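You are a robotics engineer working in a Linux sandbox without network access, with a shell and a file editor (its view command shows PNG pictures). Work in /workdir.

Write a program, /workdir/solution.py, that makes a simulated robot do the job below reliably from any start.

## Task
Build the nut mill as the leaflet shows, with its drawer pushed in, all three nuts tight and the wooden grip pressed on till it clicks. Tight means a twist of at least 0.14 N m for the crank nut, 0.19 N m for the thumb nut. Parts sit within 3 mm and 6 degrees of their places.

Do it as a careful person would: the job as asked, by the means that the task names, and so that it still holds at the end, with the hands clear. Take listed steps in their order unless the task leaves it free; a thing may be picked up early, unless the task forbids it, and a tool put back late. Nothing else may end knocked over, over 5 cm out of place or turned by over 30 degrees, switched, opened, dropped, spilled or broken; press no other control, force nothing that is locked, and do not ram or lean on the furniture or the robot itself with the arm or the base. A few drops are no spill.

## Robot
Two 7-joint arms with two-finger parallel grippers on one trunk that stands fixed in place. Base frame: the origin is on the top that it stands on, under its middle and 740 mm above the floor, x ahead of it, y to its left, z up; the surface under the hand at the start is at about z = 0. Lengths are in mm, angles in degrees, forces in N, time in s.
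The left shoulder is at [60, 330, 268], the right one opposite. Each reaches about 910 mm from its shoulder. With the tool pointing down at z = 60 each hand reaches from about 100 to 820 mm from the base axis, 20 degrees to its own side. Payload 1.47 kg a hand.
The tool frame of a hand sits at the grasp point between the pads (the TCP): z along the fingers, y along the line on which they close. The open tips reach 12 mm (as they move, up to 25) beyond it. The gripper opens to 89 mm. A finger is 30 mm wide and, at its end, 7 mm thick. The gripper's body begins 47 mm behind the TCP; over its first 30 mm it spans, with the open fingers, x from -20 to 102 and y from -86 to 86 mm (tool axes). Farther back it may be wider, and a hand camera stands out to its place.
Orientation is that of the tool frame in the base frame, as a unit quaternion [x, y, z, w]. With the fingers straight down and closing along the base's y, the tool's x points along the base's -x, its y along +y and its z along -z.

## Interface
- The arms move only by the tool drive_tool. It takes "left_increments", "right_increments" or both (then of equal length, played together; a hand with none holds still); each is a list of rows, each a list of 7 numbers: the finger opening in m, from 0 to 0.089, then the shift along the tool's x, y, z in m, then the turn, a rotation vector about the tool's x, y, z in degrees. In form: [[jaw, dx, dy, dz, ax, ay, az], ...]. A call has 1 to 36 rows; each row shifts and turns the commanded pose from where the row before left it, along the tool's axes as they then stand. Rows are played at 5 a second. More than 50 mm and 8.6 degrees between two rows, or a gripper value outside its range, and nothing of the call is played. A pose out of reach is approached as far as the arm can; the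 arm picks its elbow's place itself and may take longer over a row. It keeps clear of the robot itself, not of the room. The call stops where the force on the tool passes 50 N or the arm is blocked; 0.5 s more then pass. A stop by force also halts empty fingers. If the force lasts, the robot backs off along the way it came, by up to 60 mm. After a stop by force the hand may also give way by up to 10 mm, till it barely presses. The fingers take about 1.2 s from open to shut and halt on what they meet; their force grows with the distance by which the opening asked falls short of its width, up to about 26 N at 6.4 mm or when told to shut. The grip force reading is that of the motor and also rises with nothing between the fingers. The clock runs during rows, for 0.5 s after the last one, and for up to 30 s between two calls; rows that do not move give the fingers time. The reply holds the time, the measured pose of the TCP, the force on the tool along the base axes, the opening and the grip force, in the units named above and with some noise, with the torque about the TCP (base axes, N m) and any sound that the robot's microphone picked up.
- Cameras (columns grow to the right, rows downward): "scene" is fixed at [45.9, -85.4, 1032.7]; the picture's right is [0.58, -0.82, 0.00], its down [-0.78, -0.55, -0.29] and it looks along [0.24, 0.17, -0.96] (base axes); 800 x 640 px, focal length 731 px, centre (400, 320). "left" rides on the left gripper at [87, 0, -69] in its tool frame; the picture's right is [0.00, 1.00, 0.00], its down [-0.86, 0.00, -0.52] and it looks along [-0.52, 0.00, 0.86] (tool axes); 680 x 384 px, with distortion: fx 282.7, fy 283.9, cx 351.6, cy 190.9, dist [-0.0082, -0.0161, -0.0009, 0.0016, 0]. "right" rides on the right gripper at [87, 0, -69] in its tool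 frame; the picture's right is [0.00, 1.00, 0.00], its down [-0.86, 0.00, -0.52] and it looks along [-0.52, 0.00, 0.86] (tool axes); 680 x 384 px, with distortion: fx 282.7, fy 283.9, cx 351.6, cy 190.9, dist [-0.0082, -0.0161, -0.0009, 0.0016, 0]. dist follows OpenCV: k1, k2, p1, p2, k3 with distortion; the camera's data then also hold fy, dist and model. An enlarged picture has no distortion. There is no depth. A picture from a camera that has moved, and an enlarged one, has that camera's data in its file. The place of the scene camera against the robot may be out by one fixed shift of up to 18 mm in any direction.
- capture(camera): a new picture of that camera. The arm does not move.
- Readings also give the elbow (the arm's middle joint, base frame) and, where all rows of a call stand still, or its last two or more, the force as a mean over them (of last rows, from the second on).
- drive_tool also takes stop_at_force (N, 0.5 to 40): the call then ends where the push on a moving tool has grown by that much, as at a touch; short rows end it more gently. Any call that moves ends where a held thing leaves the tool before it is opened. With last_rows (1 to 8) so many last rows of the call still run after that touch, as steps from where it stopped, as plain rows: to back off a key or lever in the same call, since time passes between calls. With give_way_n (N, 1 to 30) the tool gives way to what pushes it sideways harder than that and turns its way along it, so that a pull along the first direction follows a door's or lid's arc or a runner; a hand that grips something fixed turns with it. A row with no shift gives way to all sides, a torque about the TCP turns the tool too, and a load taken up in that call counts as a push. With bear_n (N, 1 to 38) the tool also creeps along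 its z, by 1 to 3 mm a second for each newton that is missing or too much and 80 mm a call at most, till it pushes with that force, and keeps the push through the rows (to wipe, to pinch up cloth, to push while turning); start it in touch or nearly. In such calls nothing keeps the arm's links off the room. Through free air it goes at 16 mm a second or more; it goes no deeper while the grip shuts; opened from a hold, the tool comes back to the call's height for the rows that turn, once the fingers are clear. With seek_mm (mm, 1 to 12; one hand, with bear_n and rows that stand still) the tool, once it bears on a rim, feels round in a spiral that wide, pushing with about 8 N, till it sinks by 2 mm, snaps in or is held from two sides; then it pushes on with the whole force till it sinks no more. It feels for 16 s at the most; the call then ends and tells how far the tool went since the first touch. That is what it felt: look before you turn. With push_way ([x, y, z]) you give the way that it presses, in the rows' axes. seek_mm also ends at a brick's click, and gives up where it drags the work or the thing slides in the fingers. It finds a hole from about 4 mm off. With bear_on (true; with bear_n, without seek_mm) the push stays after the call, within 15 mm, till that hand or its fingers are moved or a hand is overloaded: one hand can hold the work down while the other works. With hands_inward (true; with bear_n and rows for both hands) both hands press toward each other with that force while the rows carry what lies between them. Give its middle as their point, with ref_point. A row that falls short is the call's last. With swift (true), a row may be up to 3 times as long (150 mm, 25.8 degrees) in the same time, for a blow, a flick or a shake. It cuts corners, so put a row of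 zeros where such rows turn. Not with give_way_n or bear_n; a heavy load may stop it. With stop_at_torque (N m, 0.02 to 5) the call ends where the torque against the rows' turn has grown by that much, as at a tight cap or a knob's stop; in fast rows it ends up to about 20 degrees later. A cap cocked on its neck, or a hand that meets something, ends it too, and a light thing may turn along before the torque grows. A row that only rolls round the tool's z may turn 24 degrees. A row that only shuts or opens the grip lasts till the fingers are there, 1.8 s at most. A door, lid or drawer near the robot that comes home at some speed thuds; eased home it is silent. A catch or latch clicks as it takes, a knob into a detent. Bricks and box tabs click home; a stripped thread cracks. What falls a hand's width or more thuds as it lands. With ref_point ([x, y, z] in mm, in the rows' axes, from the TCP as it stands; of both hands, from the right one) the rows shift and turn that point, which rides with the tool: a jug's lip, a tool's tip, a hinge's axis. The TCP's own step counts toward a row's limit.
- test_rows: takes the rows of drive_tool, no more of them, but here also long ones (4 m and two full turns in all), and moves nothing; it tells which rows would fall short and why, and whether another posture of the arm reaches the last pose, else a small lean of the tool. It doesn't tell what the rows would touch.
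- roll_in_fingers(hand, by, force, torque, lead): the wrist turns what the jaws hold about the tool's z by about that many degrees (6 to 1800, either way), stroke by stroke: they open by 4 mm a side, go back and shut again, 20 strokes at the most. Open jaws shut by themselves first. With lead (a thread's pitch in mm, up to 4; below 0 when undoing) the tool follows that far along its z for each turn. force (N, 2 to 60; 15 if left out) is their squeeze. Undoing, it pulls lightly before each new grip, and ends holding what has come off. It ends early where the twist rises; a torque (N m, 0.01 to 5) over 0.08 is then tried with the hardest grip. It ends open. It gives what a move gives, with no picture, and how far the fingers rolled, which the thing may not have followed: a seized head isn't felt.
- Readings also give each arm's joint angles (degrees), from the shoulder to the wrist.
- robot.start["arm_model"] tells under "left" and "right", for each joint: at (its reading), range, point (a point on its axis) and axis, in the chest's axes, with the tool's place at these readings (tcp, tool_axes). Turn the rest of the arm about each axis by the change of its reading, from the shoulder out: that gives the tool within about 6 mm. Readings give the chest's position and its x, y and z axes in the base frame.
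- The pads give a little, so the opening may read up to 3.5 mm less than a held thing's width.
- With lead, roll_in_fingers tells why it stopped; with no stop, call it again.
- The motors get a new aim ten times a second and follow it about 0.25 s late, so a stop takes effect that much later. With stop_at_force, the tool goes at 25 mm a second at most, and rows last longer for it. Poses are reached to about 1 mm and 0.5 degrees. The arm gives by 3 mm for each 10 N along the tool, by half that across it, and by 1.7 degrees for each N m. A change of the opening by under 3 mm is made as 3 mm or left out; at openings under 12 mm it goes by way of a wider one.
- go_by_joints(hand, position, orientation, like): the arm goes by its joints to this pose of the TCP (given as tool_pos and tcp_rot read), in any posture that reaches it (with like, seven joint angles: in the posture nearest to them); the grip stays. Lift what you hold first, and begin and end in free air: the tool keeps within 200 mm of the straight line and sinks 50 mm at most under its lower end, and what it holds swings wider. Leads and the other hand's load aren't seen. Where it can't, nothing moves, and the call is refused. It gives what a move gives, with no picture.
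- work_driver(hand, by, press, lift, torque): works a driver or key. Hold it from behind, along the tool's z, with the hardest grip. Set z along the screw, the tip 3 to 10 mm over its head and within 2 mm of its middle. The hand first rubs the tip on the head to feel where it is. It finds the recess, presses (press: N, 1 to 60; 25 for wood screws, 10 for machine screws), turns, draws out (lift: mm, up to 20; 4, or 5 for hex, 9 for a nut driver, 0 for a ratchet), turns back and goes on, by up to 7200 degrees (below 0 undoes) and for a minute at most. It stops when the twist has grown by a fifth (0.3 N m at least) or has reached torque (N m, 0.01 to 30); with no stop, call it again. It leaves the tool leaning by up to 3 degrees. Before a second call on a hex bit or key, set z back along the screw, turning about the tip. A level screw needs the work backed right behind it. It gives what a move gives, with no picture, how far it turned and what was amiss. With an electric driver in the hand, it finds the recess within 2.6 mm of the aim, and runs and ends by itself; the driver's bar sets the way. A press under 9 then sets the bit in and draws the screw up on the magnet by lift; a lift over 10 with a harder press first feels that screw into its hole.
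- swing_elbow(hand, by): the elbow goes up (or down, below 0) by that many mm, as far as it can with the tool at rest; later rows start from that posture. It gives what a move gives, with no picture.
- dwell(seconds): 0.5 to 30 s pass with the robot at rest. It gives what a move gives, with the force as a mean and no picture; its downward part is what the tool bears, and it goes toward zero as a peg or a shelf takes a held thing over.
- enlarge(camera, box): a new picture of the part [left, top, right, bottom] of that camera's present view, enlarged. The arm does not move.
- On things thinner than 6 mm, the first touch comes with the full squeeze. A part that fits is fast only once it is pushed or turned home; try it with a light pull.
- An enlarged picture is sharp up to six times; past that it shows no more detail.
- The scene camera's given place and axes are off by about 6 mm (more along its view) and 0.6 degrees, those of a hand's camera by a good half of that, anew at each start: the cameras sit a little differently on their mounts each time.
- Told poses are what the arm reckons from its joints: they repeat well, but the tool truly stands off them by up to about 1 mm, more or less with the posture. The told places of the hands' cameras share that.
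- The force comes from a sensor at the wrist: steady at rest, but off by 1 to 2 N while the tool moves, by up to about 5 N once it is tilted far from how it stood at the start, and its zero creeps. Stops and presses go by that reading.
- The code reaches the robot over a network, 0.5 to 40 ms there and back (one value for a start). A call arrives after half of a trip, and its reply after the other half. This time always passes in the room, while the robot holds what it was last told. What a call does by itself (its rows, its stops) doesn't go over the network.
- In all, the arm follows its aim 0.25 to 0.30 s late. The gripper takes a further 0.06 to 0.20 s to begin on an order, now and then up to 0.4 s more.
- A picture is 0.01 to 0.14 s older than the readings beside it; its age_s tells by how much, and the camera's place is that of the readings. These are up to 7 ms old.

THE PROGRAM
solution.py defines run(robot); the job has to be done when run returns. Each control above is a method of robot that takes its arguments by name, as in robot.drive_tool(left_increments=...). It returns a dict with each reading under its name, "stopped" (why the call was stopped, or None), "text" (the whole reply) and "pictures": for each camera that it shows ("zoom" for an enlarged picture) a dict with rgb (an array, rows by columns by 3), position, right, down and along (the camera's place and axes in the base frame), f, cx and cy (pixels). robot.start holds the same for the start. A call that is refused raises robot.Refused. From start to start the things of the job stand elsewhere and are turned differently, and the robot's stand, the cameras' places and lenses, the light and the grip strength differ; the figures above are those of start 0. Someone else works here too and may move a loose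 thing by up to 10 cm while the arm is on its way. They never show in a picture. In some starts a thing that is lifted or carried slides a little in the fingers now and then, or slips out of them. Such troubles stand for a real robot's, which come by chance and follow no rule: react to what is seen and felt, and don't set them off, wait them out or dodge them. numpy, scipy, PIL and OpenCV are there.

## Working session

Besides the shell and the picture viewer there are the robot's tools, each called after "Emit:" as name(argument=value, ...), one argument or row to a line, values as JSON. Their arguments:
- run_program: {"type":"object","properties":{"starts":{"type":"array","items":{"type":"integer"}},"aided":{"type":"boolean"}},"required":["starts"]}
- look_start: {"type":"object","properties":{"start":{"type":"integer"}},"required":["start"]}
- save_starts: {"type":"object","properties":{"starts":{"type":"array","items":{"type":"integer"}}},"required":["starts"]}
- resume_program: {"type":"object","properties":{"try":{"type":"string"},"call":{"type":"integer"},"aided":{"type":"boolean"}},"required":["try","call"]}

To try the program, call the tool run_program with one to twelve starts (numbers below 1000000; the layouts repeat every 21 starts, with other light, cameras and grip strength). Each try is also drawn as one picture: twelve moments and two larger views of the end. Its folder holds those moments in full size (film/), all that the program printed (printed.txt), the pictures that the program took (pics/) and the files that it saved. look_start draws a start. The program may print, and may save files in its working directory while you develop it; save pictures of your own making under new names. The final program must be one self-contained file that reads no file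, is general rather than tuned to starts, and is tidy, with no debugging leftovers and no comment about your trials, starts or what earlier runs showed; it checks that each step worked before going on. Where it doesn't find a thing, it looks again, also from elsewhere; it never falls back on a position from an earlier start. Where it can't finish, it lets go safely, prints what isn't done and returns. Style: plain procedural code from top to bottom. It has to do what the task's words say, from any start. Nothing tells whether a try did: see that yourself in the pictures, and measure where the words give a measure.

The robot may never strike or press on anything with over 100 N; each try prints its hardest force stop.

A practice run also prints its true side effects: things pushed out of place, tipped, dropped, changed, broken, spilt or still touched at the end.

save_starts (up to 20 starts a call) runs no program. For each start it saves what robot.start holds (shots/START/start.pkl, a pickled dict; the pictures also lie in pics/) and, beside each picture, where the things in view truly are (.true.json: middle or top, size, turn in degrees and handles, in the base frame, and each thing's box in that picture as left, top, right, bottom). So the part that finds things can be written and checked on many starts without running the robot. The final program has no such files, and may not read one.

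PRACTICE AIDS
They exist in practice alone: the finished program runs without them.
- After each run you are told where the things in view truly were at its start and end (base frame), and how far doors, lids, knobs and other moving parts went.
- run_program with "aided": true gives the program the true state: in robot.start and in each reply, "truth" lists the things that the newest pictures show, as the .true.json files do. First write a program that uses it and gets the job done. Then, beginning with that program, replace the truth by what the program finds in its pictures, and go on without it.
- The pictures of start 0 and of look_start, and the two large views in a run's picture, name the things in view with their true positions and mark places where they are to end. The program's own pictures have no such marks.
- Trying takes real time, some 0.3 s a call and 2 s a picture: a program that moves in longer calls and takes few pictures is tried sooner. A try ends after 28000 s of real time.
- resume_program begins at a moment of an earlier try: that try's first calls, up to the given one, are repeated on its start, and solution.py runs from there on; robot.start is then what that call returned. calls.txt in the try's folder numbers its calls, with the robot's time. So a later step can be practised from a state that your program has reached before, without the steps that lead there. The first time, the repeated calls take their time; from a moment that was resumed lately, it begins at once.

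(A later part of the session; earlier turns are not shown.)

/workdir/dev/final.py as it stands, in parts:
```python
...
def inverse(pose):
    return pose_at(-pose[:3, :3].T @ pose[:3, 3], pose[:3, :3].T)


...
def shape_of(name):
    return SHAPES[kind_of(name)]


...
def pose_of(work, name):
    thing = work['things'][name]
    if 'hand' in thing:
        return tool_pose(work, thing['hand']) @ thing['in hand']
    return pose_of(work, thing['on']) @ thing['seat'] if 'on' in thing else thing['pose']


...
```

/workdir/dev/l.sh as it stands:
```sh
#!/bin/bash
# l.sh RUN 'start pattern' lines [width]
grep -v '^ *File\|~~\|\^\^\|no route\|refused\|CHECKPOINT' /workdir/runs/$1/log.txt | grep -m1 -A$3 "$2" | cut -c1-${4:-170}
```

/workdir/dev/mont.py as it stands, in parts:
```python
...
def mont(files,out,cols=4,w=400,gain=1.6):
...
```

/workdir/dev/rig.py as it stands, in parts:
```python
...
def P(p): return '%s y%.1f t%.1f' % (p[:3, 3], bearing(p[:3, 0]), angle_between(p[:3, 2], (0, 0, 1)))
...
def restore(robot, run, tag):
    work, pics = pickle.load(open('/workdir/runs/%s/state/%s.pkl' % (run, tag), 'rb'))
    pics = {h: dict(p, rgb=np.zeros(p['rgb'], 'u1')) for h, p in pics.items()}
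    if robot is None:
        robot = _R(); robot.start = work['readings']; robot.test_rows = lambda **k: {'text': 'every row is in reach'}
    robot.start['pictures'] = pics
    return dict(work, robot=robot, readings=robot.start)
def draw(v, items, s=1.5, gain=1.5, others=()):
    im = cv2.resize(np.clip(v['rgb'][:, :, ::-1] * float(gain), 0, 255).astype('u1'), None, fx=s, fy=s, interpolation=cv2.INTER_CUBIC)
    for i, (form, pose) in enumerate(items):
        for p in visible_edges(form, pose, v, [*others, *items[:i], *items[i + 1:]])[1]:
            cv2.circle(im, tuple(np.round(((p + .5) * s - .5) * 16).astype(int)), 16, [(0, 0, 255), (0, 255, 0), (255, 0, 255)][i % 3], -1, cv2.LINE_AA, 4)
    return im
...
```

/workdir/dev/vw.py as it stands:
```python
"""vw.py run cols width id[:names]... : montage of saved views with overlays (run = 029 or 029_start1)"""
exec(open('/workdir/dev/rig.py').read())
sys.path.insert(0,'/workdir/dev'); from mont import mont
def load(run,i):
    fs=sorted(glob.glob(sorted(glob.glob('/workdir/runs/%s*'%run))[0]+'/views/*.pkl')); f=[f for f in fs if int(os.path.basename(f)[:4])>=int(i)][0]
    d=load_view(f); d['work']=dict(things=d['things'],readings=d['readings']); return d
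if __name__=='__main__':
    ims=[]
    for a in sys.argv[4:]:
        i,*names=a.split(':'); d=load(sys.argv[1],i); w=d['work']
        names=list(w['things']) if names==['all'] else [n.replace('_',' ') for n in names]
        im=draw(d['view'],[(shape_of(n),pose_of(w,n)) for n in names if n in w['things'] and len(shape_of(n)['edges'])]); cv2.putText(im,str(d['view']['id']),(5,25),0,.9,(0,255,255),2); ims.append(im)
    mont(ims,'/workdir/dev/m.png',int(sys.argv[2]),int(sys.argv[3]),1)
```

```bash
cd /workdir; dev/l.sh 040_start57 "#230 dragged" 62 150 | grep -v "measure body\|stopped in row" ; sed -n 40,58p runs/040_start45/log.txt | cut -c1-170
```

```text
#230 dragged 28.8 t297 [308.7 553.6 104.1] h10 F [-3.8, 9.4, 0.0] op 7.6 cpu84
   plan [0] to [310.5 540.9   0. ] y-80.2 t0.0 blockers []
#244 dragged 21.1 t316 [303.3 577.1 104.4] h10 F [-1.7, 10.3, 0.0] op 7.6 cpu85
   plan [] to [312.1 520.1   0. ] y-82.0 t0.0 blockers []
   measure drawer [240.3 695.5   0. ] y-30.0 t0.0 moved [0.3 0.5 0. ] 0.0 score ['0.39', '0.06']
#261 gripped drawer t337 [230.7 679.6  36.6] h60 F [-0.3, -0.2, 0.0] op 54.8 cpu87
   held drawer [0.1 0.1 0. ] 0.36
   peek [ 0.2  0.6 -5.5]
   slid? drawer [-0.  0.  0.] [ 0.  -0.1  0. ] 0.65 [-0.   0.   0.1] [-0.1 -0.2  0. ] 0.65 true [-2.   1.3 -0. ]
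MISHAP something lies before the slot
STEP make_safe 273 MB 296
MISHAP the drawer is not in the fingers
STEP survey 274 MB 296
   still there body 0.63 0.8125469439682863
   still there board 0.56 0.037839428006655
   still there ring 0.50 0.11366824347724899
   still there hopper 0.33 1.0285299610315635
   still there spacer 1 0.52 0.11252622449289536
   still there spacer 2 0.54 0.35301613770775486
   still there thumb nut 1 0.40 0.14253164056257517
   still there thumb nut 2 0.31 0.2547910426741409
   still there bush 0.45 0.3917436382603898
   still there collar 0.63 0.21175051055045796
   still there crank 0.64 0.9112396772552214
   still there crank nut 0.40 0.21448026135774478
   still there grip 0.38 0.33509113169168714
   still there bar 0.74 0.2834455936110356
   still there shaft 0.50 0.1950245817654339
   measure drawer [205.9 523.5  37. ] y73.5 t180.0 moved [-0.   0.5 -0. ] 2.4 score ['0.40', '0.25']
STEP fit_drawer 359 MB 296
   plan [] to [311.8 520.3   0. ] y-81.9 t0.0 blockers []
MISHAP no hand can take the drawer
STEP make_safe 359 MB 296
STEP survey 360 MB 296
   still there body 0.63 0.17177578170552413
   still there board 0.57 0.16572335992665194
   still there drawer 0.21 0.8911048968074277
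   still there ring 0.49 0.165361224527153
   still there hopper 0.36 0.5829153184697692
   still there spacer 1 0.54 0.1767628031093851
   still there spacer 2 0.54 0.28062788804749017
   still there thumb nut 1 0.37 0.2022691426907683
   still there thumb nut 2 0.33 0.30253240087145145
   still there bush 0.50 0.38978517512573163
   still there collar 0.58 0.39683151206746947
   still there crank 0.55 0.2601967668849595
   still there crank nut 0.49 0.5783690530486532
   still there grip 0.41 0.6715118777469323
   still there bar 0.65 0.21316540345405924
   still there shaft 0.51 0.04458890737131454
STEP fit_drawer 439 MB 301
   plan [] to [311.9 520.4   0. ] y-81.9 t0.0 blockers []
MISHAP no hand can take the drawer
STEP make_safe 439 MB 301
STEP survey 439 MB 301
   still there body 0.56 0.09222778315190618
   still there board 0.52 0.16601739453806313
   still there drawer 0.25 0.849219270947878
   measure body [557.4 393.8   0. ] y3.6 t0.0 moved [-0.2 -0.3  0. ] 0.3 score ['0.53']
#145 dragged 3.4 t176 [458.  387.9 105. ] h93 F [9.1, 0.1, 0.4] op 7.6 cpu67
   WALL guard [ 35.   22.9  13.9   6.4   0.2  -5.1  -9.5 -13.3 -16.5 -19.2 -19. ]
   measure body [515.7 390.    0. ] y1.4 t0.0 moved [-0.2 -1.2  0. ] -2.2 score ['0.50']
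   plan [0] to [470.7 388.9   0. ] y1.4 t0.0 blockers []
   measure body [516.  389.9   0. ] y1.2 t0.0 moved [ 0.3 -0.1  0. ] -0.2 score ['0.51']
#159 dragged 4.1 t196 [417.1 387.7 104.9] h91 F [8.6, -0.9, -0.1] op 7.6 cpu68
   measure body [475.2 386.8   0. ] y-0.5 t0.0 moved [ 0.2 -2.3  0. ] -1.6 score ['0.54']
   plan [] to [475.2 386.8   0. ] y-0.5 t0.0 blockers []
   measure drawer [333.7  84.7   0. ] y47.9 t0.0 moved [0.6 0.8 0. ] 0.1 score ['0.44', '0.28']
#176 gripped drawer t217 [347.5  71.8  36.4] h-42 F [-0.6, 0.0, 0.8] op 54.8 cpu70
   held drawer [ 0.  -0.3  0. ] 0.20
   peek [-120.5   30.2  -94. ]
   measure body [475.6 386.9   0. ] y-0.5 t0.0 moved [0.3 0.1 0. ] -0.0 score ['0.55']
   slid? drawer [ 0.   0.1 -0. ] [ 0. -0. -0.] 0.59 [ 0.2 -0.  -0.4] [ 0.  -0.2  0.1] 0.61 true [ 0.7  1.  -0.8]
MISHAP something lies before the slot
CHECKPOINT mishap187 call 187
STEP make_safe 187 MB 299
   slid? drawer [-0.  0. -0.] [0. 0. 0.] 0.12 [0.1 0.  1.9] [-0.1  3.9 -0. ] 0.62 true [-0.3  1.1  1.9]
```

```bash
cd /workdir; python - <<'E'
exec(open('/workdir/dev/vw.py').read().split("if __name__")[0])
ims=[]
for run,i,names in (('040_start57',268,['drawer','body']),('040_start57',271,['drawer','body']),('040_start45',183,['drawer','body']),('040_start45',186,['drawer','body'])):
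    d=load(run,i); w=d['work']
    im=draw(d['view'],[(shape_of(n),pose_of(w,n)) for n in names if n in w['things']]); cv2.putText(im,str(d['view']['id']),(5,25),0,.9,(0,255,255),2); ims.append(im)
mont(ims,'/workdir/dev/m.png',2,700,1)
for run,t in (('040_start57','mishap273'),('040_start45','mishap187')):
    w=restore(None,run,t); h='left'
    print(P(inverse(pose_of(w,'body'))@pose_of(w,'drawer')), w['readings']['left_wrist_force'], w['readings']['left_opening'], w['readings']['stopped'], w['readings']['left_joint angles'], w['table'].ravel())
E
sed -n 262,275p runs/040_start57/calls.txt; sed -n 180,190p runs/040_start45/calls.txt
```

```text
[   0.1 -114.6   27.6] y-0.1 t0.1 [-1.8, -4.1, 6.7] 30.8 stopped in row 16 (left hand): the force on the tool changed by as much as was asked; the commanded pose now lies on the row's line, as far along as the tool got [-28.2, -44.9, -40.7, 178.2, -39.4, 45.7, -21.9] [ -60. -710.  750.  935.]
[  -0.5 -113.6   16.3] y-0.1 t0.2 [-0.6, -0.2, -0.3] 54.8 stopped in row 18 (left hand): the force on the tool changed by as much as was asked; the commanded pose now lies on the row's line, as far along as the tool got [-19.0, 10.2, 28.7, 139.1, -9.2, 32.2, -73.4] [  -60. -1000.   750.   530.]
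262 336.7 s enlarge
263 338.2 s drive_tool
264 339.8 s go_by_joints
265 341.0 s go_by_joints
266 342.2 s go_by_joints
267 343.1 s go_by_joints
268 343.1 s test_rows
269 343.1 s enlarge
270 344.7 s go_by_joints
271 344.7 s test_rows
272 344.7 s enlarge
273 348.9 s drive_tool
274 352.9 s drive_tool
275 354.2 s go_by_joints
180 223.1 s go_by_joints
181 223.1 s test_rows
182 223.1 s enlarge
183 224.8 s go_by_joints
184 225.9 s go_by_joints
185 225.9 s test_rows
186 225.9 s enlarge
187 230.6 s drive_tool
188 234.5 s drive_tool
189 234.5 s enlarge
190 236.7 s go_by_joints
```

View /workdir/dev/m.png

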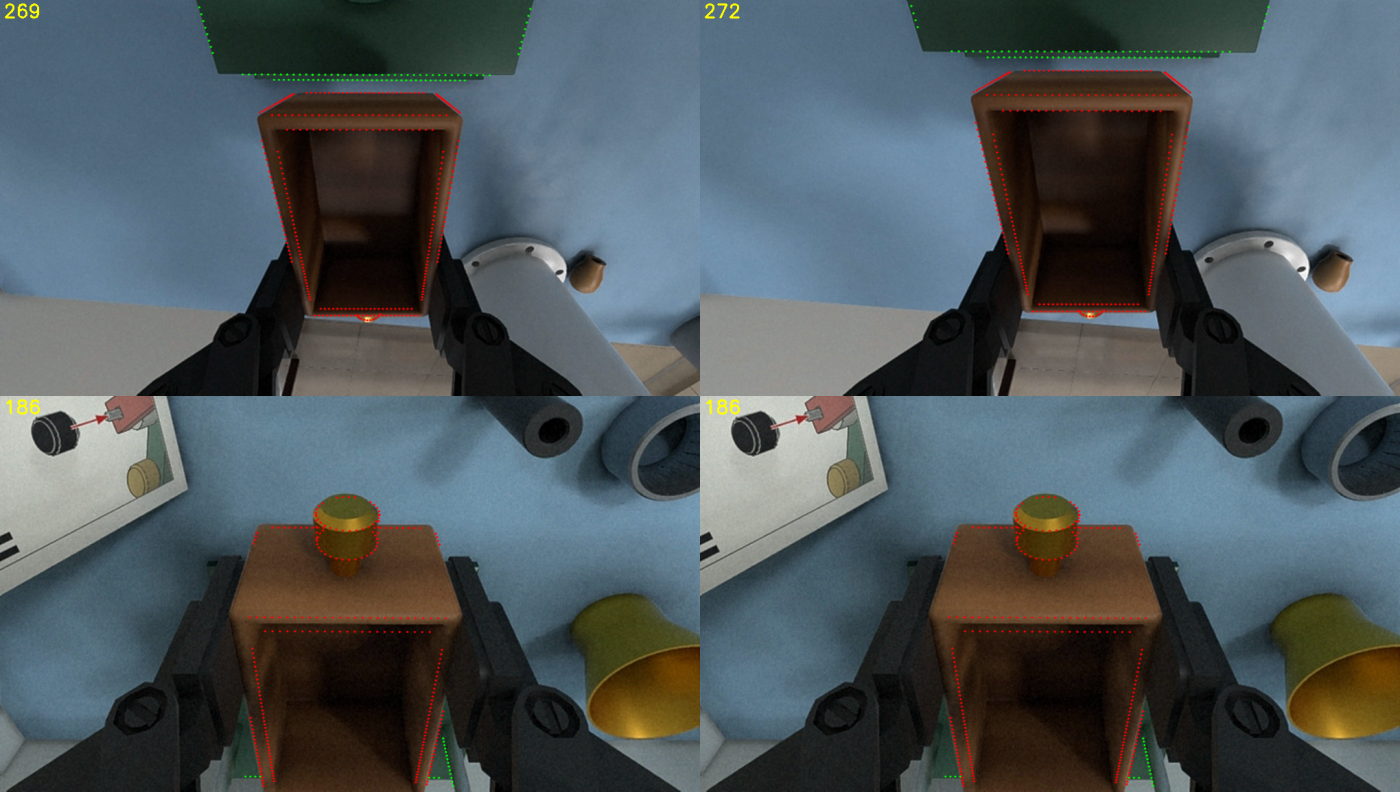

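```bash
cd /workdir; for f in runs/0{29,30,31,32,33,34,35,36,37,40}_start*/log.txt; do g=$(grep -c "gripped" $f); d=$(grep -c "left the tool" $f); m=$(grep "not in the fingers" $f | sed 's/MISHAP the //; s/ is not in the fingers//' | tr '\n' ','); echo "$(dirname $f | cut -c6-) grips $g left $d  $m"; done 2>/dev/null; sed -n 95,125p runs/040_start45/log.txt | grep -v "still there\|CHECK" | cut -c1-170; sed -n 212,260p runs/040_start45/log.txt | grep -v "still there\|CHECK" | cut -c1-170
```

```text
029_start1 grips 15 left 0  
029_start10 grips 11 left 2  collar,
029_start8 grips 1 left 0  
030_start10 grips 0 left 0  
031_start0 grips 0 left 0  
031_start1 grips 16 left 0  
031_start10 grips 22 left 2  thumb nut 1,
031_start2 grips 15 left 1  thumb nut 2,
031_start3 grips 3 left 0  
031_start8 grips 0 left 0  
032_start2 grips 0 left 0  
033_start2 grips 0 left 0  
034_start16 grips 6 left 0  
034_start2 grips 6 left 0  
034_start3 grips 0 left 0  
035_start0 grips 24 left 2  crank,
035_start10 grips 15 left 2  ring,
035_start15 grips 6 left 0  
035_start16 grips 14 left 0  
035_start2 grips 13 left 2  grip,
035_start3 grips 13 left 0  
036_start* grips  left   
037_start10 grips 0 left 0  
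040_start42 grips 16 left 0  
040_start44 grips 13 left 1  collar,
040_start45 grips 13 left 2  ring,thumb nut 2,
040_start51 grips 32 left 0  
040_start52 grips 24 left 2  grip,
040_start53 grips 21 left 0  
040_start57 grips 3 left 0  drawer,
040_start58 grips 20 left 0  
   drawer at [ -0.1 -19.4  10. ] y-0.0 t0.0
STEP ring 314 MB 299
   measure ring [321.2 244.9   0. ] y0.0 t0.0 moved [0.9 0.3 0. ] 0.0 score ['0.67']
#327 gripped ring t362 [321.3 244.6  33.9] h-15 F [-0.6, 0.2, 0.5] op 48.1 cpu88
   held ring [ 0.1 -0.3  0. ] 0.46
   #329 drive_tool: stopped in row 4 (left hand): the held thing left the tool; the commanded pose is now the measured one
   peek [  0.3  29.7 -40.5]
   measure body [476.  387.2   0. ] y-0.4 t0.0 moved [ 0.5 -0.3  0. ] -0.4 score ['0.55']
MISHAP the ring is not in the fingers
STEP make_safe 337 MB 299
STEP survey 338 MB 299
   no route left [320. 560. 300.] y40.0 t180.0
   no route left [401.3 571.2 300. ] y43.1 t151.2
   no route left [371.4 533.6 300. ] y41.5 t180.0
   no route left [320. 560. 300.] y40.0 t180.0
#696 rolled [  3.3 -16.4 -12.2 144.5  -4.   51.6 -66.9] t873 [417.4 386.8 164.7] h-61 F [-0.6, 0.0, 0.6] op 38.4 cpu122
   #698 roll_in_fingers: stopped: the twist at the wrist rose to the torque asked for
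#698 rolled [ -4.7 -16.2  -4.4 144.8  -1.4  51.2  -8.3] t892 [416.9 387.  164. ] h-0 F [-0.6, 0.1, 0.7] op 38.9 cpu122
   seated thumb nut 1 [ 0.   0.1 -1.1] tilt 0.0 0.70 1.00
STEP thumb nut 2 701 MB 299
   measure thumb nut 2 [316.8 -79.7  -0. ] y0.0 t0.0 moved [ 1.1 -0.2 -0. ] 0.0 score ['0.62']
#715 gripped thumb nut 2 t909 [316.9 -79.9  28.7] h-60 F [-0.9, 0.2, 0.7] op 26.0 cpu123
   held thumb nut 2 [ 0.  -0.4  0. ] 0.49
   #717 drive_tool: stopped in row 4 (left hand): the held thing left the tool; the commanded pose is now the measured one
   peek [ 0.2 30.3 -5.5]
   aim post [532.4 387.    0. ] y-1.0 t0.0 moved [-0.5  1.4  0. ] 0.0 0.89
MISHAP the thumb nut 2 is not in the fingers
STEP make_safe 725 MB 299
STEP survey 726 MB 299
   no route left [320. 560. 300.] y40.0 t180.0
   no route left [383.9 589.  300. ] y36.1 t155.6
   no route left [366.4 538.9 300. ] y34.1 t173.6
   no route left [320. 560. 300.] y40.0 t180.0
   found thumb nut 2 [ 309.5 -133.5   -0. ] y0.0 t0.0 0.36
STEP thumb nut 2 792 MB 299
   measure thumb nut 2 [ 311.1 -135.4   -0. ] y0.0 t0.0 moved [ 1.6 -1.9 -0. ] 0.0 score ['0.37']
#810 gripped thumb nut 2 t980 [ 310.7 -135.4   28.5] h-60 F [-0.4, 0.1, 0.9] op 26.0 cpu133
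   held thumb nut 2 [0. 0. 0.] 0.19
   peek [ 0.1 29.7 -6.7]
   aim post [532.3 386.8   0. ] y-0.7 t0.0 moved [-1.1  0.5  0. ] 0.0 0.94
   slid? thumb nut 2 [-0. -0. -0.] [ 0. -0. -0.] 0.75 [-0.1 -0.1  0. ] [ 0.1 -0.1 -0. ] 0.74 true [-2.5 -0.9  0.4]
#827 down thumb nut 2 short 2.2 t997 [532.6 386.9 174.8] h89 F [-1.0, 0.1, 1.4] op 26.0 cpu135
   slid? thumb nut 2 [-0. -0. -0.] [-0. -0. -0.] 0.73 [-2.1  0.   1.6] [ 0.5 -2.3  0. ] 0.64 true [-3.1 -0.7  0.2]
#835 down thumb nut 2 short 2.1 t1004 [530.9 387.  174.7] h89 F [-0.6, 0.1, 1.3] op 26.0 cpu135
   slid? thumb nut 2 [-0. -0. -0.] [ 0. -0. -0.] 0.67 [-0.8 -0.1  0.6] [-0.3 -0.4 -0. ] 0.63 true [-3.2 -1.  -0. ]
#842 down thumb nut 2 short 2.0 t1010 [532.9 385.9 174.6] h89 F [-1.0, 0.3, 1.0] op 26.0 cpu135
#843 rolled [-10.    4.1   3.3 121.5  -0.2  53.6 -67.5] t1018 [532.6 385.7 173.8] h-61 F [-1.1, -0.1, 0.8] op 38.9 cpu135
#846 rolled [ -9.4   4.4   2.6 121.2   0.1  53.9 -68. ] t1031 [533.2 386.2 173.3] h-61 F [-0.5, -0.1, 0.9] op 38.9 cpu135
   #847 drive_tool: heard: thud
   #850 roll_in_fingers: stopped: the jaws are shut, and hold nothing
#850 rolled [ -3.7   4.4  -3.1 121.1   0.4  54.1  82.6] t1040 [532.9 385.6 173.6] h90 F [-0.6, 0.1, 0.8] op 0.0 cpu135
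   seated thumb nut 2 [-0.5 -0.   1.3] tilt 0.0 0.17 0.00
MISHAP the thumb nut 2 is not seen on its thread
STEP make_safe 853 MB 299
```

```bash
cd /workdir; sed -n 238,372p runs/040_start51/log.txt | grep -v "still there\|CHECK\|refused\|STEP" | cut -c1-170 | head -60
```

```text
   crank [444.4 172.7 157.6] y-150.5 t6.1 0.36
   measure crank nut [298.  -91.8   0. ] y0.0 t0.0 moved [ 0.7 -0.1 -0. ] 0.0 score ['0.66']
#848 gripped crank nut t1302 [298.2 -91.4  29. ] h-15 F [0.0, 0.1, 0.4] op 22.0 cpu138
   held crank nut [-0.1 -0.  -0. ] 0.13
   peek [-0.9 30.7 -5.7]
   aim tip [442.2 171.6  57. ] y-59.6 t0.0 moved [-2.4 -2.  -0. ] 0.0 0.71
   slid? crank nut [ 0. -0.  0.] [-0. -0. -0.] 0.04 [-9.6  0.   5.2] [-0.7 -6.3  0. ] 0.51 true [ 0.4  0.6 -4.1]
   slid? crank nut [-0.  0. -0.] [ 0. -0.  0.] 0.51 [0.  0.2 0.1] [-0.7  0.2 -0. ] 0.56 true [10.3 -0.6 -9.3]
#864 set down crank nut short -3.5 t1319 [322.2 256.4  32.9] h15 F [-0.1, 0.1, 0.0] op 21.2 cpu141
   measure crank nut [318.8 255.5   0. ] y30.0 t0.0 moved [3.8 0.5 0. ] 0.0 score ['0.08']
MISHAP the crank nut is not where it was
   no route left [320. 560. 300.] y40.0 t180.0
   no route left [320. 560. 300.] y40.0 t180.0
   measure crank nut [501.6 248.5  10.8] y-163.7 t90.0 moved [-2.2  5.1 -0. ] 3.0 score ['0.09']
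   measure crank nut [327.8 258.8  18. ] y180.0 t180.0 moved [-0.1 -1.3 -0. ] 0.0 score ['0.36']
   crank [444.3 172.7 157.6] y-150.5 t6.1 0.36
   measure crank nut [326.6 260.3  18. ] y180.0 t180.0 moved [-1.2  1.5  0. ] 0.0 score ['0.32']
#977 gripped crank nut t1423 [326.8 274.5  31.4] h90 F [-0.1, 0.0, 0.3] op 22.0 cpu176
   held crank nut [0. 0. 0.] 0.12
   slid? crank nut [ 0.2 -0.   0.3] [-0. -0.  0.] 0.68 [-2.7 -0.   3. ] [-0.4 -0.4  0.3] 0.71 true [-2.7 -0.7  1.8]
#1000 set down crank nut short 2.9 t1451 [296.  248.6  27.9] h30 F [0.1, -0.7, 1.8] op 21.5 cpu179
   measure crank nut [303.4 259.8  10.7] y119.5 t90.0 moved [-3.7  4.2  0. ] -0.2 score ['0.45']
#1014 gripped crank nut t1470 [316.6 267.1  25.8] h30 F [-0.3, -0.3, 0.3] op 21.2 cpu180
   held crank nut [-0. -0. -0.] 0.09
   slid? crank nut [-0.  0. -0.] [ 0. -0.  0.] 0.49 [-2.4 -0.2  2.4] [0.  1.  0.4] 0.49 true [ 0.8 -0.3 -0.5]
#1021 set down crank nut short -1.3 t1476 [315.4 257.5  25.4] h30 F [0.4, -0.1, 0.4] op 21.2 cpu181
   measure crank nut [301.8 250.9  10.7] y120.0 t90.0 moved [-0.4  0.4  0. ] 0.0 score ['0.46']
#1033 gripped crank nut t1490 [314.8 258.5  26.6] h30 F [-0.1, -0.4, 0.2] op 21.2 cpu183
   held crank nut [ 0. -0.  0.] 0.19
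   slid? crank nut [-0.  -0.1 -0. ] [-0. -0. -0.] 0.57 [-8.9  0.1  9.8] [ 0.   8.3 -0.2] 0.55 true [ 2.1  0.  -0.4]
#1040 set down crank nut short -0.2 t1496 [315.2 253.   26.4] h30 F [-0.2, -0.5, 1.0] op 21.2 cpu184
   measure crank nut [302.  246.2  10.7] y119.9 t90.0 moved [-0.2  0.7  0. ] -0.2 score ['0.46']
#1053 gripped crank nut t1511 [314.2 253.2  26.7] h30 F [0.2, -0.5, 0.4] op 21.2 cpu186
   held crank nut [ 0. -0.  0.] 0.08
   slid? crank nut [-0. -0. -0.] [ 0. -0. -0.] 0.23 [-5.2  0.   7.5] [ -0.  -17.7  -0.5] 0.53 true [ 3.6 -0.1 -0.3]
#1060 set down crank nut short -3.7 t1518 [308.2 241.2  33.1] h30 F [0.2, -0.4, 0.6] op 21.2 cpu187
MISHAP the crank nut cannot be taken as it has to be held
   no route left [320. 560. 300.] y40.0 t180.0
   no route left [383.9 589.  300. ] y36.1 t155.6
   no route left [320. 560. 300.] y40.0 t180.0
   found crank nut [306.  240.6  10.7] y10.1 t90.0 0.31
   crank [444.1 172.8 157.7] y-149.9 t5.8 0.46
   measure crank nut [304.2 240.1  10.7] y8.9 t90.0 moved [-1.8 -0.5  0. ] -1.2 score ['0.44']
#1154 gripped crank nut t1591 [317.7 247.5  26.9] h29 F [-0.1, -0.3, 0.4] op 21.2 cpu203
   held crank nut [ 0. -0.  0.] 0.11
   slid? crank nut [-0.  0.  0.] [ 0. -0.  0.] 0.66 [-8.5  0.   9.3] [ 0.   7.7 -0.2] 0.69 true [ 2.  -0.1 -0.1]
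#1161 set down crank nut short -0.2 t1597 [311.3 243.3  26.8] h30 F [0.1, -0.4, 0.8] op 21.2 cpu204
   measure crank nut [297.8 236.1  10.7] y119.8 t90.0 moved [0.6 0.6 0. ] 0.0 score ['0.46']
#1173 gripped crank nut t1611 [310.6 243.6  26.4] h30 F [-0.2, 0.0, 0.7] op 21.2 cpu206
   held crank nut [-0.  0. -0.] 0.13
   slid? crank nut [0. 0. 0.] [0. 0. 0.] 0.50 [-7.4  0.3  8.2] [ 0.1  7.  -0.1] 0.44 true [ 2.  -0.3 -0.2]
#1180 set down crank nut short -0.1 t1618 [305.8 233.4  26.4] h29 F [0.2, -0.2, 1.0] op 21.2 cpu207
   measure crank nut [292.4 226.8  10.7] y119.5 t90.0 moved [0.2 1.2 0. ] -0.1 score ['0.46']
#1197 gripped crank nut t1636 [305.7 234.1  25.8] h30 F [0.1, -0.6, 0.5] op 21.2 cpu208
   held crank nut [0. 0. 0.] 0.16
   slid? crank nut [-0. -0. -0.] [ 0. -0. -0.] 0.47 [-9.3  0.2  9.9] [-0.   8.3  0.4] 0.55 true [1.7 0.1 0.1]
#1204 set down crank nut short -0.1 t1642 [307.1 232.7  25.7] h30 F [-0.4, -0.1, 0.5] op 21.2 cpu209
   measure crank nut [292.6 225.6  10.7] y121.9 t90.0 moved [0.4 0.1 0. ] 2.2 score ['0.39']
#1216 gripped crank nut t1657 [305.  233.8  26.6] h32 F [-0.2, -0.3, 0.5] op 21.2 cpu211
   held crank nut [0. 0. 0.] 0.19
```

```bash
cd /workdir; for f in runs/0{29,31,35}_start*/log.txt; do grep -B3 -A1 -m1 "left the tool" $f | grep -v "STEP\|measure\|no route" | cut -c1-130 | sed "s|^|$(dirname $f | cut -c6-) |"; done; echo; grep -h "slid?" runs/0{35,40}_start*/log.txt | python -c "
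import sys,re,numpy as np
for l in sys.stdin:
    m=re.findall(r'\[([^\]]*)\]',l)
    if len(m)<5: continue
    v=[np.array(x.split(),float) for x in m]
    if np.linalg.norm(v[4])>2.5 and 'drawer' not in l: print(l.strip()[:170])
" | head -40
```

```text
029_start10 #137 gripped collar t140 [261.3 258.8  31.3] h-150 F [0.6, 1.2, 0.9] op 27.2 cpu35
029_start10    held collar [0.4 0.1 0.2] [ 0. -0.  0.] 0.68 [-2.7  0.1  2.4] [-0.4 -2.7 -0.1] 0.67
029_start10    #141 swing_elbow: left hand out of reach, approached as far as the arm can: row 1
031_start10 #567 gripped thumb nut 1 t687 [145.7 173.   32.5] h-60 F [-0.1, -0.2, 1.0] op 25.9 cpu65
031_start10    held thumb nut 1 [0.1 0.1 0. ] 0.61
031_start10    #571 swing_elbow: left hand out of reach, approached as far as the arm can: row 1
031_start2 #583 gripped thumb nut 2 t802 [280.9 470.2  28.7] h30 F [-0.5, -0.1, 0.3] op 25.2 cpu69
031_start2    held thumb nut 2 [-0.1  0.2 -0. ] 0.66
031_start2    peek [ -0.1 -30.1 -11.4]
035_start0 #716 gripped crank t1115 [ 290.7 -105.1   27.3] h-60 F [0.1, -0.5, 0.3] op 20.0 cpu96
035_start0    held crank [ 0.1 -0.1  0. ] 0.48
035_start0    #720 go_by_joints: heard: thud
035_start10 #283 gripped ring t336 [453.6 431.7  33.7] h45 F [-0.2, 0.2, 1.1] op 47.4 cpu69
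035_start10    held ring [-0.1  0.1 -0. ] 0.63
035_start10    #287 go_by_joints: heard: thud
035_start2    held grip [-0.1  0.1  0. ] 0.69
035_start2    #112 go_by_joints: heard: thud

slid? hopper [-0.3  0.3 -0.3] [0.1 0.2 0.1] 0.39 [-3.2 -0.4  0.9] [ 0.1 -3.6  0.1] 0.63 true [-2.5 -1.2  1.4]
slid? crank [0.1 0.  0.1] [ 0. -0.  0.] 0.40 [-1.4 -0.1  4.4] [-0.5  3.4 -0.1] 0.57 true [-1.   0.3  3.5]
slid? grip [-0.3  0.2 -0.3] [0.1 0.1 0. ] 0.52 [-0.8 -0.2 -0.4] [ 1.8 -0.9  0. ] 0.86 true [-2.7  0.2  0.1]
slid? bar [-0.  -0.1  0. ] [-0.   0.   0.1] 0.17 [0.2 0.  3.7] [ 0.2  0.2 -0.1] 0.68 true [-0.2  0.6  3.4]
slid? bar [ 0.1 -0.   0. ] [-0. -0.  0.] 0.39 [-1.3  0.2  2.5] [ 0.  -0.3 -0.1] 0.70 true [-2.1  0.8  2.6]
slid? spacer 2 [-0.  0. -0.] [0. 0. 0.] 0.67 [-0.2  0.   0.2] [-0.1  0.1  0. ] 0.66 true [-2.5  0.7  0. ]
slid? thumb nut 2 [-0. -0. -0.] [ 0. -0. -0.] 0.75 [-0.1 -0.1  0. ] [ 0.1 -0.1 -0. ] 0.74 true [-2.5 -0.9  0.4]
slid? thumb nut 2 [-0. -0. -0.] [-0. -0. -0.] 0.73 [-2.1  0.   1.6] [ 0.5 -2.3  0. ] 0.64 true [-3.1 -0.7  0.2]
slid? thumb nut 2 [-0. -0. -0.] [ 0. -0. -0.] 0.67 [-0.8 -0.1  0.6] [-0.3 -0.4 -0. ] 0.63 true [-3.2 -1.  -0. ]
slid? ring [0.1 0.  0.1] [ 0. -0.  0.] 0.22 [-0.   0.   3.9] [ 0.  -0.1  0. ] 0.77 true [-0.5  0.2  3.9]
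slid? crank nut [ 0. -0.  0.] [-0. -0. -0.] 0.04 [-9.6  0.   5.2] [-0.7 -6.3  0. ] 0.51 true [ 0.4  0.6 -4.1]
slid? crank nut [-0.  0. -0.] [ 0. -0.  0.] 0.51 [0.  0.2 0.1] [-0.7  0.2 -0. ] 0.56 true [10.3 -0.6 -9.3]
slid? crank nut [ 0.2 -0.   0.3] [-0. -0.  0.] 0.68 [-2.7 -0.   3. ] [-0.4 -0.4  0.3] 0.71 true [-2.7 -0.7  1.8]
slid? crank nut [-0. -0. -0.] [ 0. -0. -0.] 0.23 [-5.2  0.   7.5] [ -0.  -17.7  -0.5] 0.53 true [ 3.6 -0.1 -0.3]
```

```bash
cd /workdir; cat src/20_shapes.py src/30_fitting.py src/35_colours.py
```

```text
# ---------------------------------------------------------------------------------------------
# Shapes: solids that hide things, and edges (point, tangent) that show in pictures
# ---------------------------------------------------------------------------------------------

def rim(radius, z, x=0, y=0):
    a = np.linspace(0, 2 * np.pi, int(np.clip(radius * 4, 24, 90)), endpoint=False)
    c, s, o = np.cos(a), np.sin(a), np.zeros_like(a)
    return np.c_[x + radius * c, y + radius * s, z + o, -s, c, o]


def seam(a, b):
    a, b = np.array(a, float), np.array(b, float)
    length = np.linalg.norm(b - a)
    count = int(np.clip(length / 2, 5, 40))
    points = a + np.outer(np.linspace(0.08, 0.92, count), b - a)
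    return np.c_[points, np.tile((b - a) / length, (count, 1))]


def frame(x0, x1, y0, y1, z):
    ends = [(x0, y0, z), (x1, y0, z), (x1, y1, z), (x0, y1, z)]
    return np.vstack([seam(ends[i - 1], ends[i]) for i in range(4)])


def block(x0, x1, y0, y1, z0, z1):
    return {'low': np.array([x0, y0, z0], float), 'high': np.array([x1, y1, z1], float)}


def lathe(outer, inner=None, x=0, y=0, outline=True):
    """A turned solid; its profiles are (radius, z) from the foot up."""
    outer = np.array(outer, float)
    radius = outer[:, 0].max()
    solid = block(x - radius, x + radius, y - radius, y + radius, outer[0, 1], outer[-1, 1])
    inner = np.array([(-1, 0)] if inner is None else inner, float)
    return dict(solid, outer=outer, inner=inner, axis=np.array([x, y]), outline=outline)


def shape(solids, edges=()):
    return {'solids': solids, 'edges': np.vstack([np.zeros((0, 6)), *edges]),
            'low': np.min([s['low'] for s in solids], 0),
            'high': np.max([s['high'] for s in solids], 0)}


def buried(form, points, skin=0.2):
    """Which points lie deeper than skin inside the shape."""
    inside = np.zeros(len(points), bool)
    near = np.flatnonzero(((points > form['low'] + skin) & (points < form['high'] - skin)).all(1))
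    for solid in form['solids']:
        p = points[near]
        hit = near[((p > solid['low'] + skin) & (p < solid['high'] - skin)).all(1)]
        if 'outer' in solid:
            p = points[hit]
            r = np.linalg.norm(p[:, :2] - solid['axis'], axis=1)
            outer, inner = (np.interp(p[:, 2], solid[k][:, 1], solid[k][:, 0]) for k in ('outer', 'inner'))
            hit = hit[(r < outer - skin) & (r > inner + skin)]
        inside[hit] = True
    return inside


def hidden(points, eye, things, skin=0.2):
    """Which points any of the (shape, pose) pairs hides from the eye."""
    covered = np.zeros(len(points), bool)
    for form, pose in things:
        back = inverse(pose)
        start = carry(back, points)
        way = carry(back, eye) - start
        way[np.abs(way) < 1e-9] = 1e-9
        a, b = (form['low'] + min(skin, 0) - start) / way, (form['high'] - min(skin, 0) - start) / way
        enter, leave = np.minimum(a, b).max(1).clip(0), np.maximum(a, b).min(1).clip(max=1)
        rays = np.flatnonzero((leave > enter) & ~covered)
        steps = enter[rays, None] + (leave - enter)[rays, None] * np.linspace(0.08, 1, 28) ** 2
        probes = start[rays, None] + steps[..., None] * way[rays, None]
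        covered[rays] = buried(form, probes.reshape(-1, 3), skin).reshape(steps.shape).any(1)
    return covered


def outlines(form, eye):
    """Edges along which the turned solids curve away from an eye (in the shape's axes)."""
    edges = []
    for solid in form['solids']:
        if solid.get('outline'):
            across = eye[:2] - solid['axis']
            for (r0, z0), (r1, z1) in zip(solid['outer'], solid['outer'][1:]):
                if z1 - z0 > 2:
                    lean = (r0 + (r1 - r0) / (z1 - z0) * (eye[2] - z0)) / np.linalg.norm(across)
                    for side in (-1, 1) if abs(lean) < 0.95 else ():
                        a = np.radians(bearing(across)) + side * np.arccos(lean)
                        way = np.array([np.cos(a), np.sin(a)])
                        edges.append(seam([*solid['axis'] + r0 * way, z0], [*solid['axis'] + r1 * way, z1]))
    return edges


def distance_to(form, points):
    """How far each point lies outside the shape (below zero: inside); hollows count as filled."""
    nearest = np.full(len(points), np.inf)
    for solid in form['solids']:
        beyond = np.maximum(solid['low'] - points, points - solid['high'])
        if 'outer' in solid:
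            radius = np.interp(points[:, 2], solid['outer'][:, 1], solid['outer'][:, 0])
            beyond = np.c_[np.linalg.norm(points[:, :2] - solid['axis'], axis=1) - radius, beyond[:, 2]]
        nearest = np.minimum(nearest, np.linalg.norm(beyond.clip(0), axis=1) + beyond.max(1).clip(max=0))
    return nearest


def spread(low, high, step):
    return np.linspace(low, high, int(np.ceil((high - low) / step)) + 1)


def surface(form):
    """Points all over the shape's surface."""
    if 'surface' not in form:
        points = []
        for solid in form['solids']:
            if 'outer' in solid:
                for z in spread(solid['low'][2], solid['high'][2], 4):
                    points.append(rim(np.interp(z, *solid['outer'].T[::-1]), z, *solid['axis'])[::2, :3])
            else:
                grid = np.stack(np.meshgrid(*map(spread, solid['low'], solid['high'], (6, 6, 6))), -1).reshape(-1, 3)
                points.append(grid[((grid == solid['low']) | (grid == solid['high'])).any(1)])
        form['surface'] = np.vstack(points)
    return form['surface']


def corners(form, pose, margin=0):
    low, high = form['low'] - margin, form['high'] + margin
    return carry(pose, [(x, y, z) for x in (low[0], high[0]) for y in (low[1], high[1]) for z in (low[2], high[2])])


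def extent(form, pose):
    """The least and the greatest coordinates that the shape reaches."""
    low, high = (np.array([solid[key] for solid in form['solids']]) for key in ('low', 'high'))
    middles, halves = carry(pose, (low + high) / 2), (high - low) / 2 @ np.abs(pose[:3, :3]).T
    return (middles - halves).min(0), (middles + halves).max(0)


def middle_of(form, pose):
    return carry(pose, (form['low'] + form['high']) / 2)


def resting(form, axes, place=(0, 0, 0)):
    """The pose with those axes that has the shape's middle over the place and its underside level with it."""
    pose = pose_at(axes=axes)
    return shifted(pose, np.subtract(place, (*middle_of(form, pose)[:2], carry(pose, surface(form))[:, 2].min())))
# ---------------------------------------------------------------------------------------------
# Fitting shapes to pictures
# ---------------------------------------------------------------------------------------------

def project(view, points):
    """Pixels and depths of points."""
    q = (np.asarray(points, float) - view['pose'][:3, 3]) @ view['pose'][:3, :3]
    depth = np.maximum(q[..., 2], 1e-3)
    return view['centre'] + view['f'] * q[..., :2] / depth[..., None], depth


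def onto_level(view, pixels, z=0):
    """Where the rays of pixels meet the level z."""
    flat = (np.asarray(pixels, float) - view['centre']) / view['f']
    rays = np.concatenate([flat, np.ones_like(flat[..., :1])], -1) @ view['pose'][:3, :3].T
    eye = view['pose'][:3, 3]
    return eye + rays * (z - eye[2]) / np.minimum(rays[..., 2:], -1e-3)


def in_picture(view, pixels, border=2):
    size = np.array(view['rgb'].shape[1::-1])
    return ((pixels >= border) & (pixels <= size - 1 - border)).all(-1)


def sample(image, pixels):
    """Image values at an array (rows by columns by 2) of pixels."""
    grid = np.ascontiguousarray(pixels, np.float32)
    return cv2.remap(image, grid, None, cv2.INTER_LINEAR, borderMode=cv2.BORDER_REPLICATE)


def cropped(view, points):
    """The part of the view that holds the points."""
    pixels, size = project(view, points)[0], np.array(view['rgb'].shape[1::-1])
    (x0, y0), (x1, y1) = (pixels.min(0) - 12).clip(0, size - 9).astype(int), (pixels.max(0) + 12).clip(9, size).astype(int)
    return dict(view, rgb=view['rgb'][y0:y1, x0:x1], centre=view['centre'] - (x0, y0), slopes={}, colours=None)


def slopes(view, blur):
    """The picture's colour gradient as a tensor (xx, xy, yy), in contrast per edge."""
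    blur = 2 ** (round(2 * np.log2(max(blur, 1))) / 2)
    if blur not in view['slopes']:
        tone = cv2.GaussianBlur(np.sqrt(view['rgb'] / view['light'] + 0.01).astype(np.float32), (0, 0), blur)
        tone = 2.5 * tone - 1.5 * tone.mean(2, keepdims=True)
        gx, gy = (cv2.Scharr(tone, -1, *d) * np.float32(2.5 * blur / 32) for d in ((1, 0), (0, 1)))
        view['slopes'][blur] = np.dstack([(gx * gx).mean(2), (gx * gy).mean(2), (gy * gy).mean(2)])
    return view['slopes'][blur]


def edge_strength(view, pixels, normals, blur):
    """Contrast across edges, from 0 to 1; pixels has a row for each normal."""
    xx, xy, yy = np.moveaxis(sample(slopes(view, blur), pixels), -1, 0)
    nx, ny = normals[:, :1], normals[:, 1:]
    across = (xx * nx * nx + 2 * xy * nx * ny + yy * ny * ny).clip(0)
    return (np.sqrt(across) - 1.5 * np.sqrt((xx + yy - across).clip(0))).clip(0)


def visible_edges(form, pose, view, others=()):
    """The shape's edge points that the view shows, with their pixels, normals and depths."""
    eye = view['pose'][:3, 3]
    members = [(form, pose)] + [(part, pose @ seat) for part, seat in form.get('fitted', ())]
    edges = [(np.vstack([part['edges'], *outlines(part, carry(inverse(at), eye))]), at) for part, at in members]
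    points = np.vstack([carry(at, some[:, :3]) for some, at in edges])
    tangents = np.vstack([some[:, 3:] @ at[:3, :3].T for some, at in edges])
    pixels, depth = project(view, points)
    along = (project(view, points + 0.1 * tangents)[0] - pixels) * depth[:, None] / view['f']
    length = np.linalg.norm(along, axis=1)
    keep = in_picture(view, pixels, 4) & (length > 0.02) & (depth > 20)
    keep[keep] = ~hidden(points[keep], eye, [*members, *others])
    keep[keep] = ~hidden(points[keep], eye, view['screens'], -1.5)
    return points[keep], pixels[keep], along[keep, ::-1] * [1, -1] / length[keep, None], depth[keep]


def edge_misses(form, pose, view, span, others=()):
    """For each edge point: itself, the way in space across it, the picture's offset, a weight, a pixel's size."""
    points, pixels, normals, depth = visible_edges(form, pose, view, others)
    if len(points) < 3:
        return np.zeros((0, 3)), np.zeros((0, 3)), *np.zeros((3, 0))
    scale = view['f'] / depth
    span = max(span, 2 / np.median(scale))
    steps = np.linspace(-1.5 * span, 1.5 * span, 37)
    probes = pixels[:, None] + steps[:, None] * (normals * scale[:, None])[:, None]
    strength = edge_strength(view, probes, normals, span * np.median(scale) / 8)
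    left, mid, right = strength[:, :-2], strength[:, 1:-1], strength[:, 2:]
    worth = ((mid > left) & (mid >= right)) * mid / (mid + 0.06) * np.exp(-(steps[1:-1] / span) ** 2)
    pick = np.arange(len(points)), worth.argmax(1)
    bend = np.minimum(left[pick] - 2 * mid[pick] + right[pick], -1e-9)
    offset = steps[1:-1][pick[1]] + (steps[1] - steps[0]) * ((left[pick] - right[pick]) / (2 * bend)).clip(-1, 1)
    slant = (normals * (pixels - view['centre'])).sum(1) / view['f']
    weight = (worth[pick] > 0) * mid[pick] ** 2 / (mid[pick] ** 2 + 0.03 ** 2)
    return points, np.c_[normals, -slant] @ view['pose'][:3, :3].T, offset, weight, 1 / scale


def fit(form, pose, views, play, spans=(2, 1, 0.6, 0.4, 0.3), others=()):
    """Draws the shape onto the pictures' edges.

    play tells how far it may shift along and turn about the base's axes (six standard deviations).
    Gives the pose and the share of its edges that the pictures bear out.
    """
    play, moved, match = np.maximum(play, 1e-4), np.zeros(6), 0.0
    for span in spans:
        points, ways, offset, weight, pixel = map(np.concatenate, zip(*(
            edge_misses(form, pose, view, span, others) for view in views)))
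        if len(points) < 12:
            return pose, 0.0
        rates = np.c_[ways, np.radians(np.cross(points - pose[:3, 3], ways))]
        step, miss = robust_step(rates, offset, weight, max(span, np.median(pixel)), play, moved)
        moved += step
        pose = pose_at(pose[:3, 3] + step[:3], spin(step[3:]) @ pose[:3, :3])
        match = np.mean(weight * np.exp(-(miss / np.hypot(0.3, 0.7 * pixel)) ** 2))
    return pose, match


def robust_step(rates, offset, weight, span, play, moved):
    """Least squares that discounts stray edges and leans on the play; gives the step and what is left."""
    step = np.zeros(len(play))
    for width in (span, span / 2, span / 3, span / 3):
        trust = weight / (1 + ((offset - rates @ step) / width) ** 2) ** 2 * 300 / len(offset)
        step = np.linalg.solve(rates.T @ (trust[:, None] * rates) + np.diag(play ** -2.0),
                               rates.T @ (trust * offset) - moved / play ** 2)
    return step, offset - rates @ step


def sweep(form, poses, views, shifts, grain, others=()):
    """The best of the poses, each tried at all the shifts (about grain apart), and its score."""
    best, found = -1.0, poses[0]
    for pose in poses:
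        total, count = np.zeros(len(shifts)), 8
        for view in views:
            points, _, normals, depth = visible_edges(form, pose, view, others)
            if len(points) > 8:
                some = slice(None, None, len(points) // 200 + 1)
                pixels = project(view, points[some, None] + shifts)[0]
                strength = edge_strength(view, pixels, normals[some], 0.6 * grain * view['f'] / np.median(depth))
                total += (strength / (strength + 0.06) * in_picture(view, pixels)).sum(0)
                count += len(pixels)
        if total.max() / count > best:
            best, found = total.max() / count, shifted(pose, shifts[total.argmax()])
    return found, best


def level_grid(reach, grain):
    steps = np.arange(-round(reach / grain), round(reach / grain) + 1) * grain
    return np.array([(x, y, 0) for x in steps for y in steps if np.hypot(x, y) <= reach + grain / 2], float)


# ---------------------------------------------------------------------------------------------
# Colours
# ---------------------------------------------------------------------------------------------

TABLE, PALE, GREEN, RED, WOOD, BRASS, DARK = range(7)
TABLE_RGB = np.array([0.65, 0.82, 0.97])
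# Red and blue over green, as logarithms, for all colours but the last.
HUES = np.array([(-0.22, 0.16), (0, 0), (-0.4, -0.17), (0.8, -0.05), (0.3, -0.35), (0.15, -0.8)], np.float32)
COLOUR_OF = {'body': GREEN, 'drawer': WOOD, 'ring': DARK, 'shaft': DARK, 'hopper': BRASS, 'spacer': DARK,
             'bar': GREEN, 'thumb nut': BRASS, 'bush': PALE, 'collar': PALE, 'crank': RED, 'crank nut': DARK,
             'grip': WOOD, 'board': WOOD, 'leaflet': PALE}


def light_in(rgb):
    """What white looks like in a picture, told from the blue table in it."""
    tones = np.log(cv2.blur(rgb, (5, 5))[::4, ::4].reshape(-1, 3) + 1.0)
    tones = tones[tones[:, 1] > 3.4]
    hues = tones - tones[:, 1:2]
    table = hues[:, 2] > np.percentile(hues[:, 2], 88)
    for _ in range(4):
        table = np.linalg.norm(hues - np.median(hues[table], 0), axis=1) < 0.08
    return (np.exp(np.median(tones[table], 0)) / TABLE_RGB).astype(np.float32)


def colours(view):
    """The colour of each pixel."""
    if view.get('colours') is None:
        red, green, blue = np.moveaxis(np.log(cv2.GaussianBlur(view['rgb'] / view['light'], (0, 0), 0.7) + 0.03), -1, 0)
        nearest = np.argmin([(red - green - u) ** 2 + (blue - green - v) ** 2 for u, v in HUES], 0)
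        dark = (green < -0.85) & (nearest <= PALE) | (green < -2.3)
        view['colours'] = np.where(dark, DARK, nearest).astype(np.uint8)
    return view['colours']


def silhouette(view, things, margin=0):
    """The pixels that the (shape, pose) pairs cover, grown by a margin."""
    mask = np.zeros(view['rgb'].shape[:2], np.uint8)
    for form, pose in things:
        for solid in form['solids']:
            if 'outer' in solid:
                points = np.vstack([rim(r + margin, z + dz, *solid['axis'])[::3, :3]
                                    for r, z in solid['outer'] for dz in (-margin, margin)])
                points = carry(pose, points)
            else:
                points = corners(solid, pose, margin)
            pixels, depth = project(view, points)
            if (depth > 5).sum() > 2:
                cv2.fillConvexPoly(mask, cv2.convexHull(pixels[depth > 5].round().astype(np.int32)), 1)
    return mask > 0


def pick_out(view, image, points, outside):
    """The image's pixels at the points; those that the view misses get the outside value."""
    pixels, depth = project(view, points)
    inside = in_picture(view, pixels, 0) & (depth > 20)
    columns, rows = np.moveaxis(np.where(inside[..., None], pixels + 0.5, 0).astype(int), -1, 0)
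    return np.where(inside, image[rows, columns], outside)
```

```bash
cd /workdir; python dev/vw.py 040_start51 3 520 849:crank_nut 855:crank_nut 857:crank_nut 860:crank_nut 1015:crank_nut 1018:crank_nut; ls runs/040_start51/views | sed -n '/^084/p;/^085/p;/^086/p'
```

```text
0849.pkl
0854.pkl
0857.pkl
0862.pkl
0869.pkl
```

View /workdir/dev/m.png

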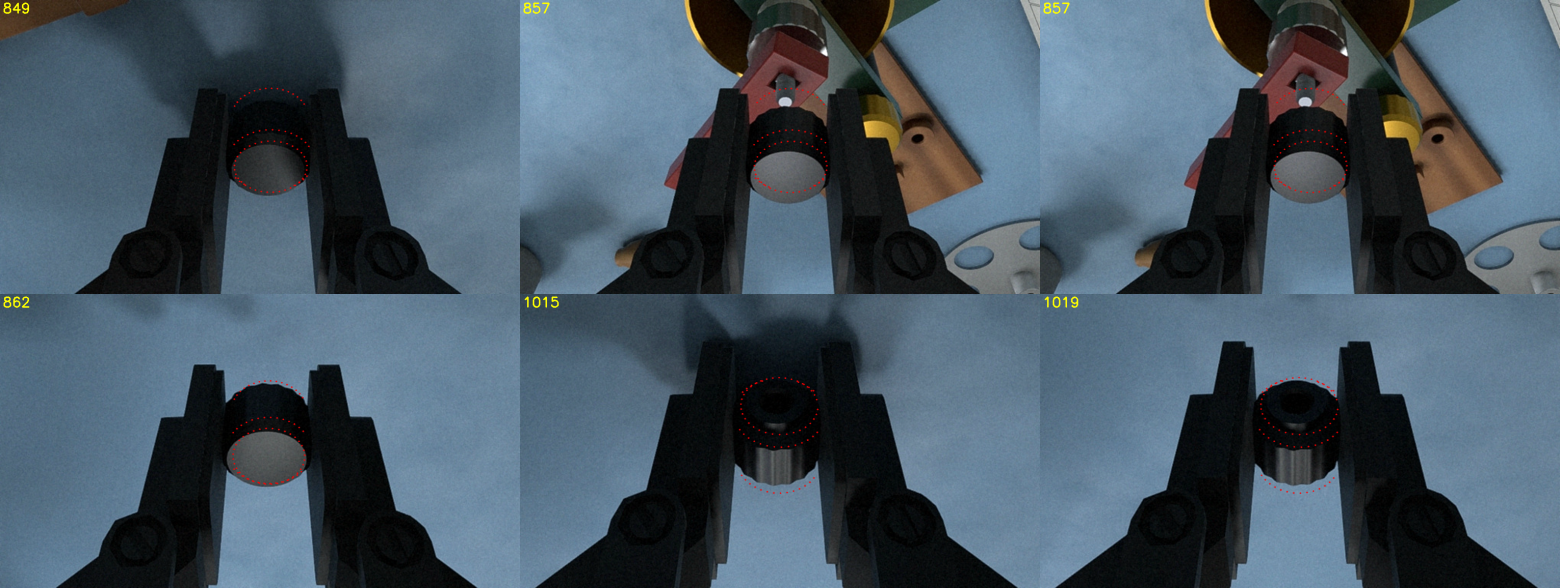

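```bash
cd /workdir; ls runs/040_start45/views | sed -n '/^079/p;/^080/p;/^081/p;/^082/p' | tr '\n' ' '; python - <<'E'
exec(open('/workdir/dev/vw.py').read().split("if __name__")[0])
ims=[]
for run,i,names in (('040_start45',800,[]),('040_start45',811,[]),('040_start51',1005,[]),('040_start51',1024,[]),('040_start51',869,[]),('040_start51',968,[])):
    d=load(run,i); w=d['work']; v=d['view']
    im=(255*(v['rgb'][:,:,::-1]/255.)**0.55).astype('u1'); im=cv2.resize(im,None,fx=1.5,fy=1.5); cv2.putText(im,str(v['id']),(5,25),0,.9,(0,255,255),2); ims.append(im)
mont(ims,'/workdir/dev/m.png',3,600,1)
E
```

```text
0791w.pkl 0798.pkl 0811.pkl 0818.pkl 0821.pkl 0829.pkl 
```

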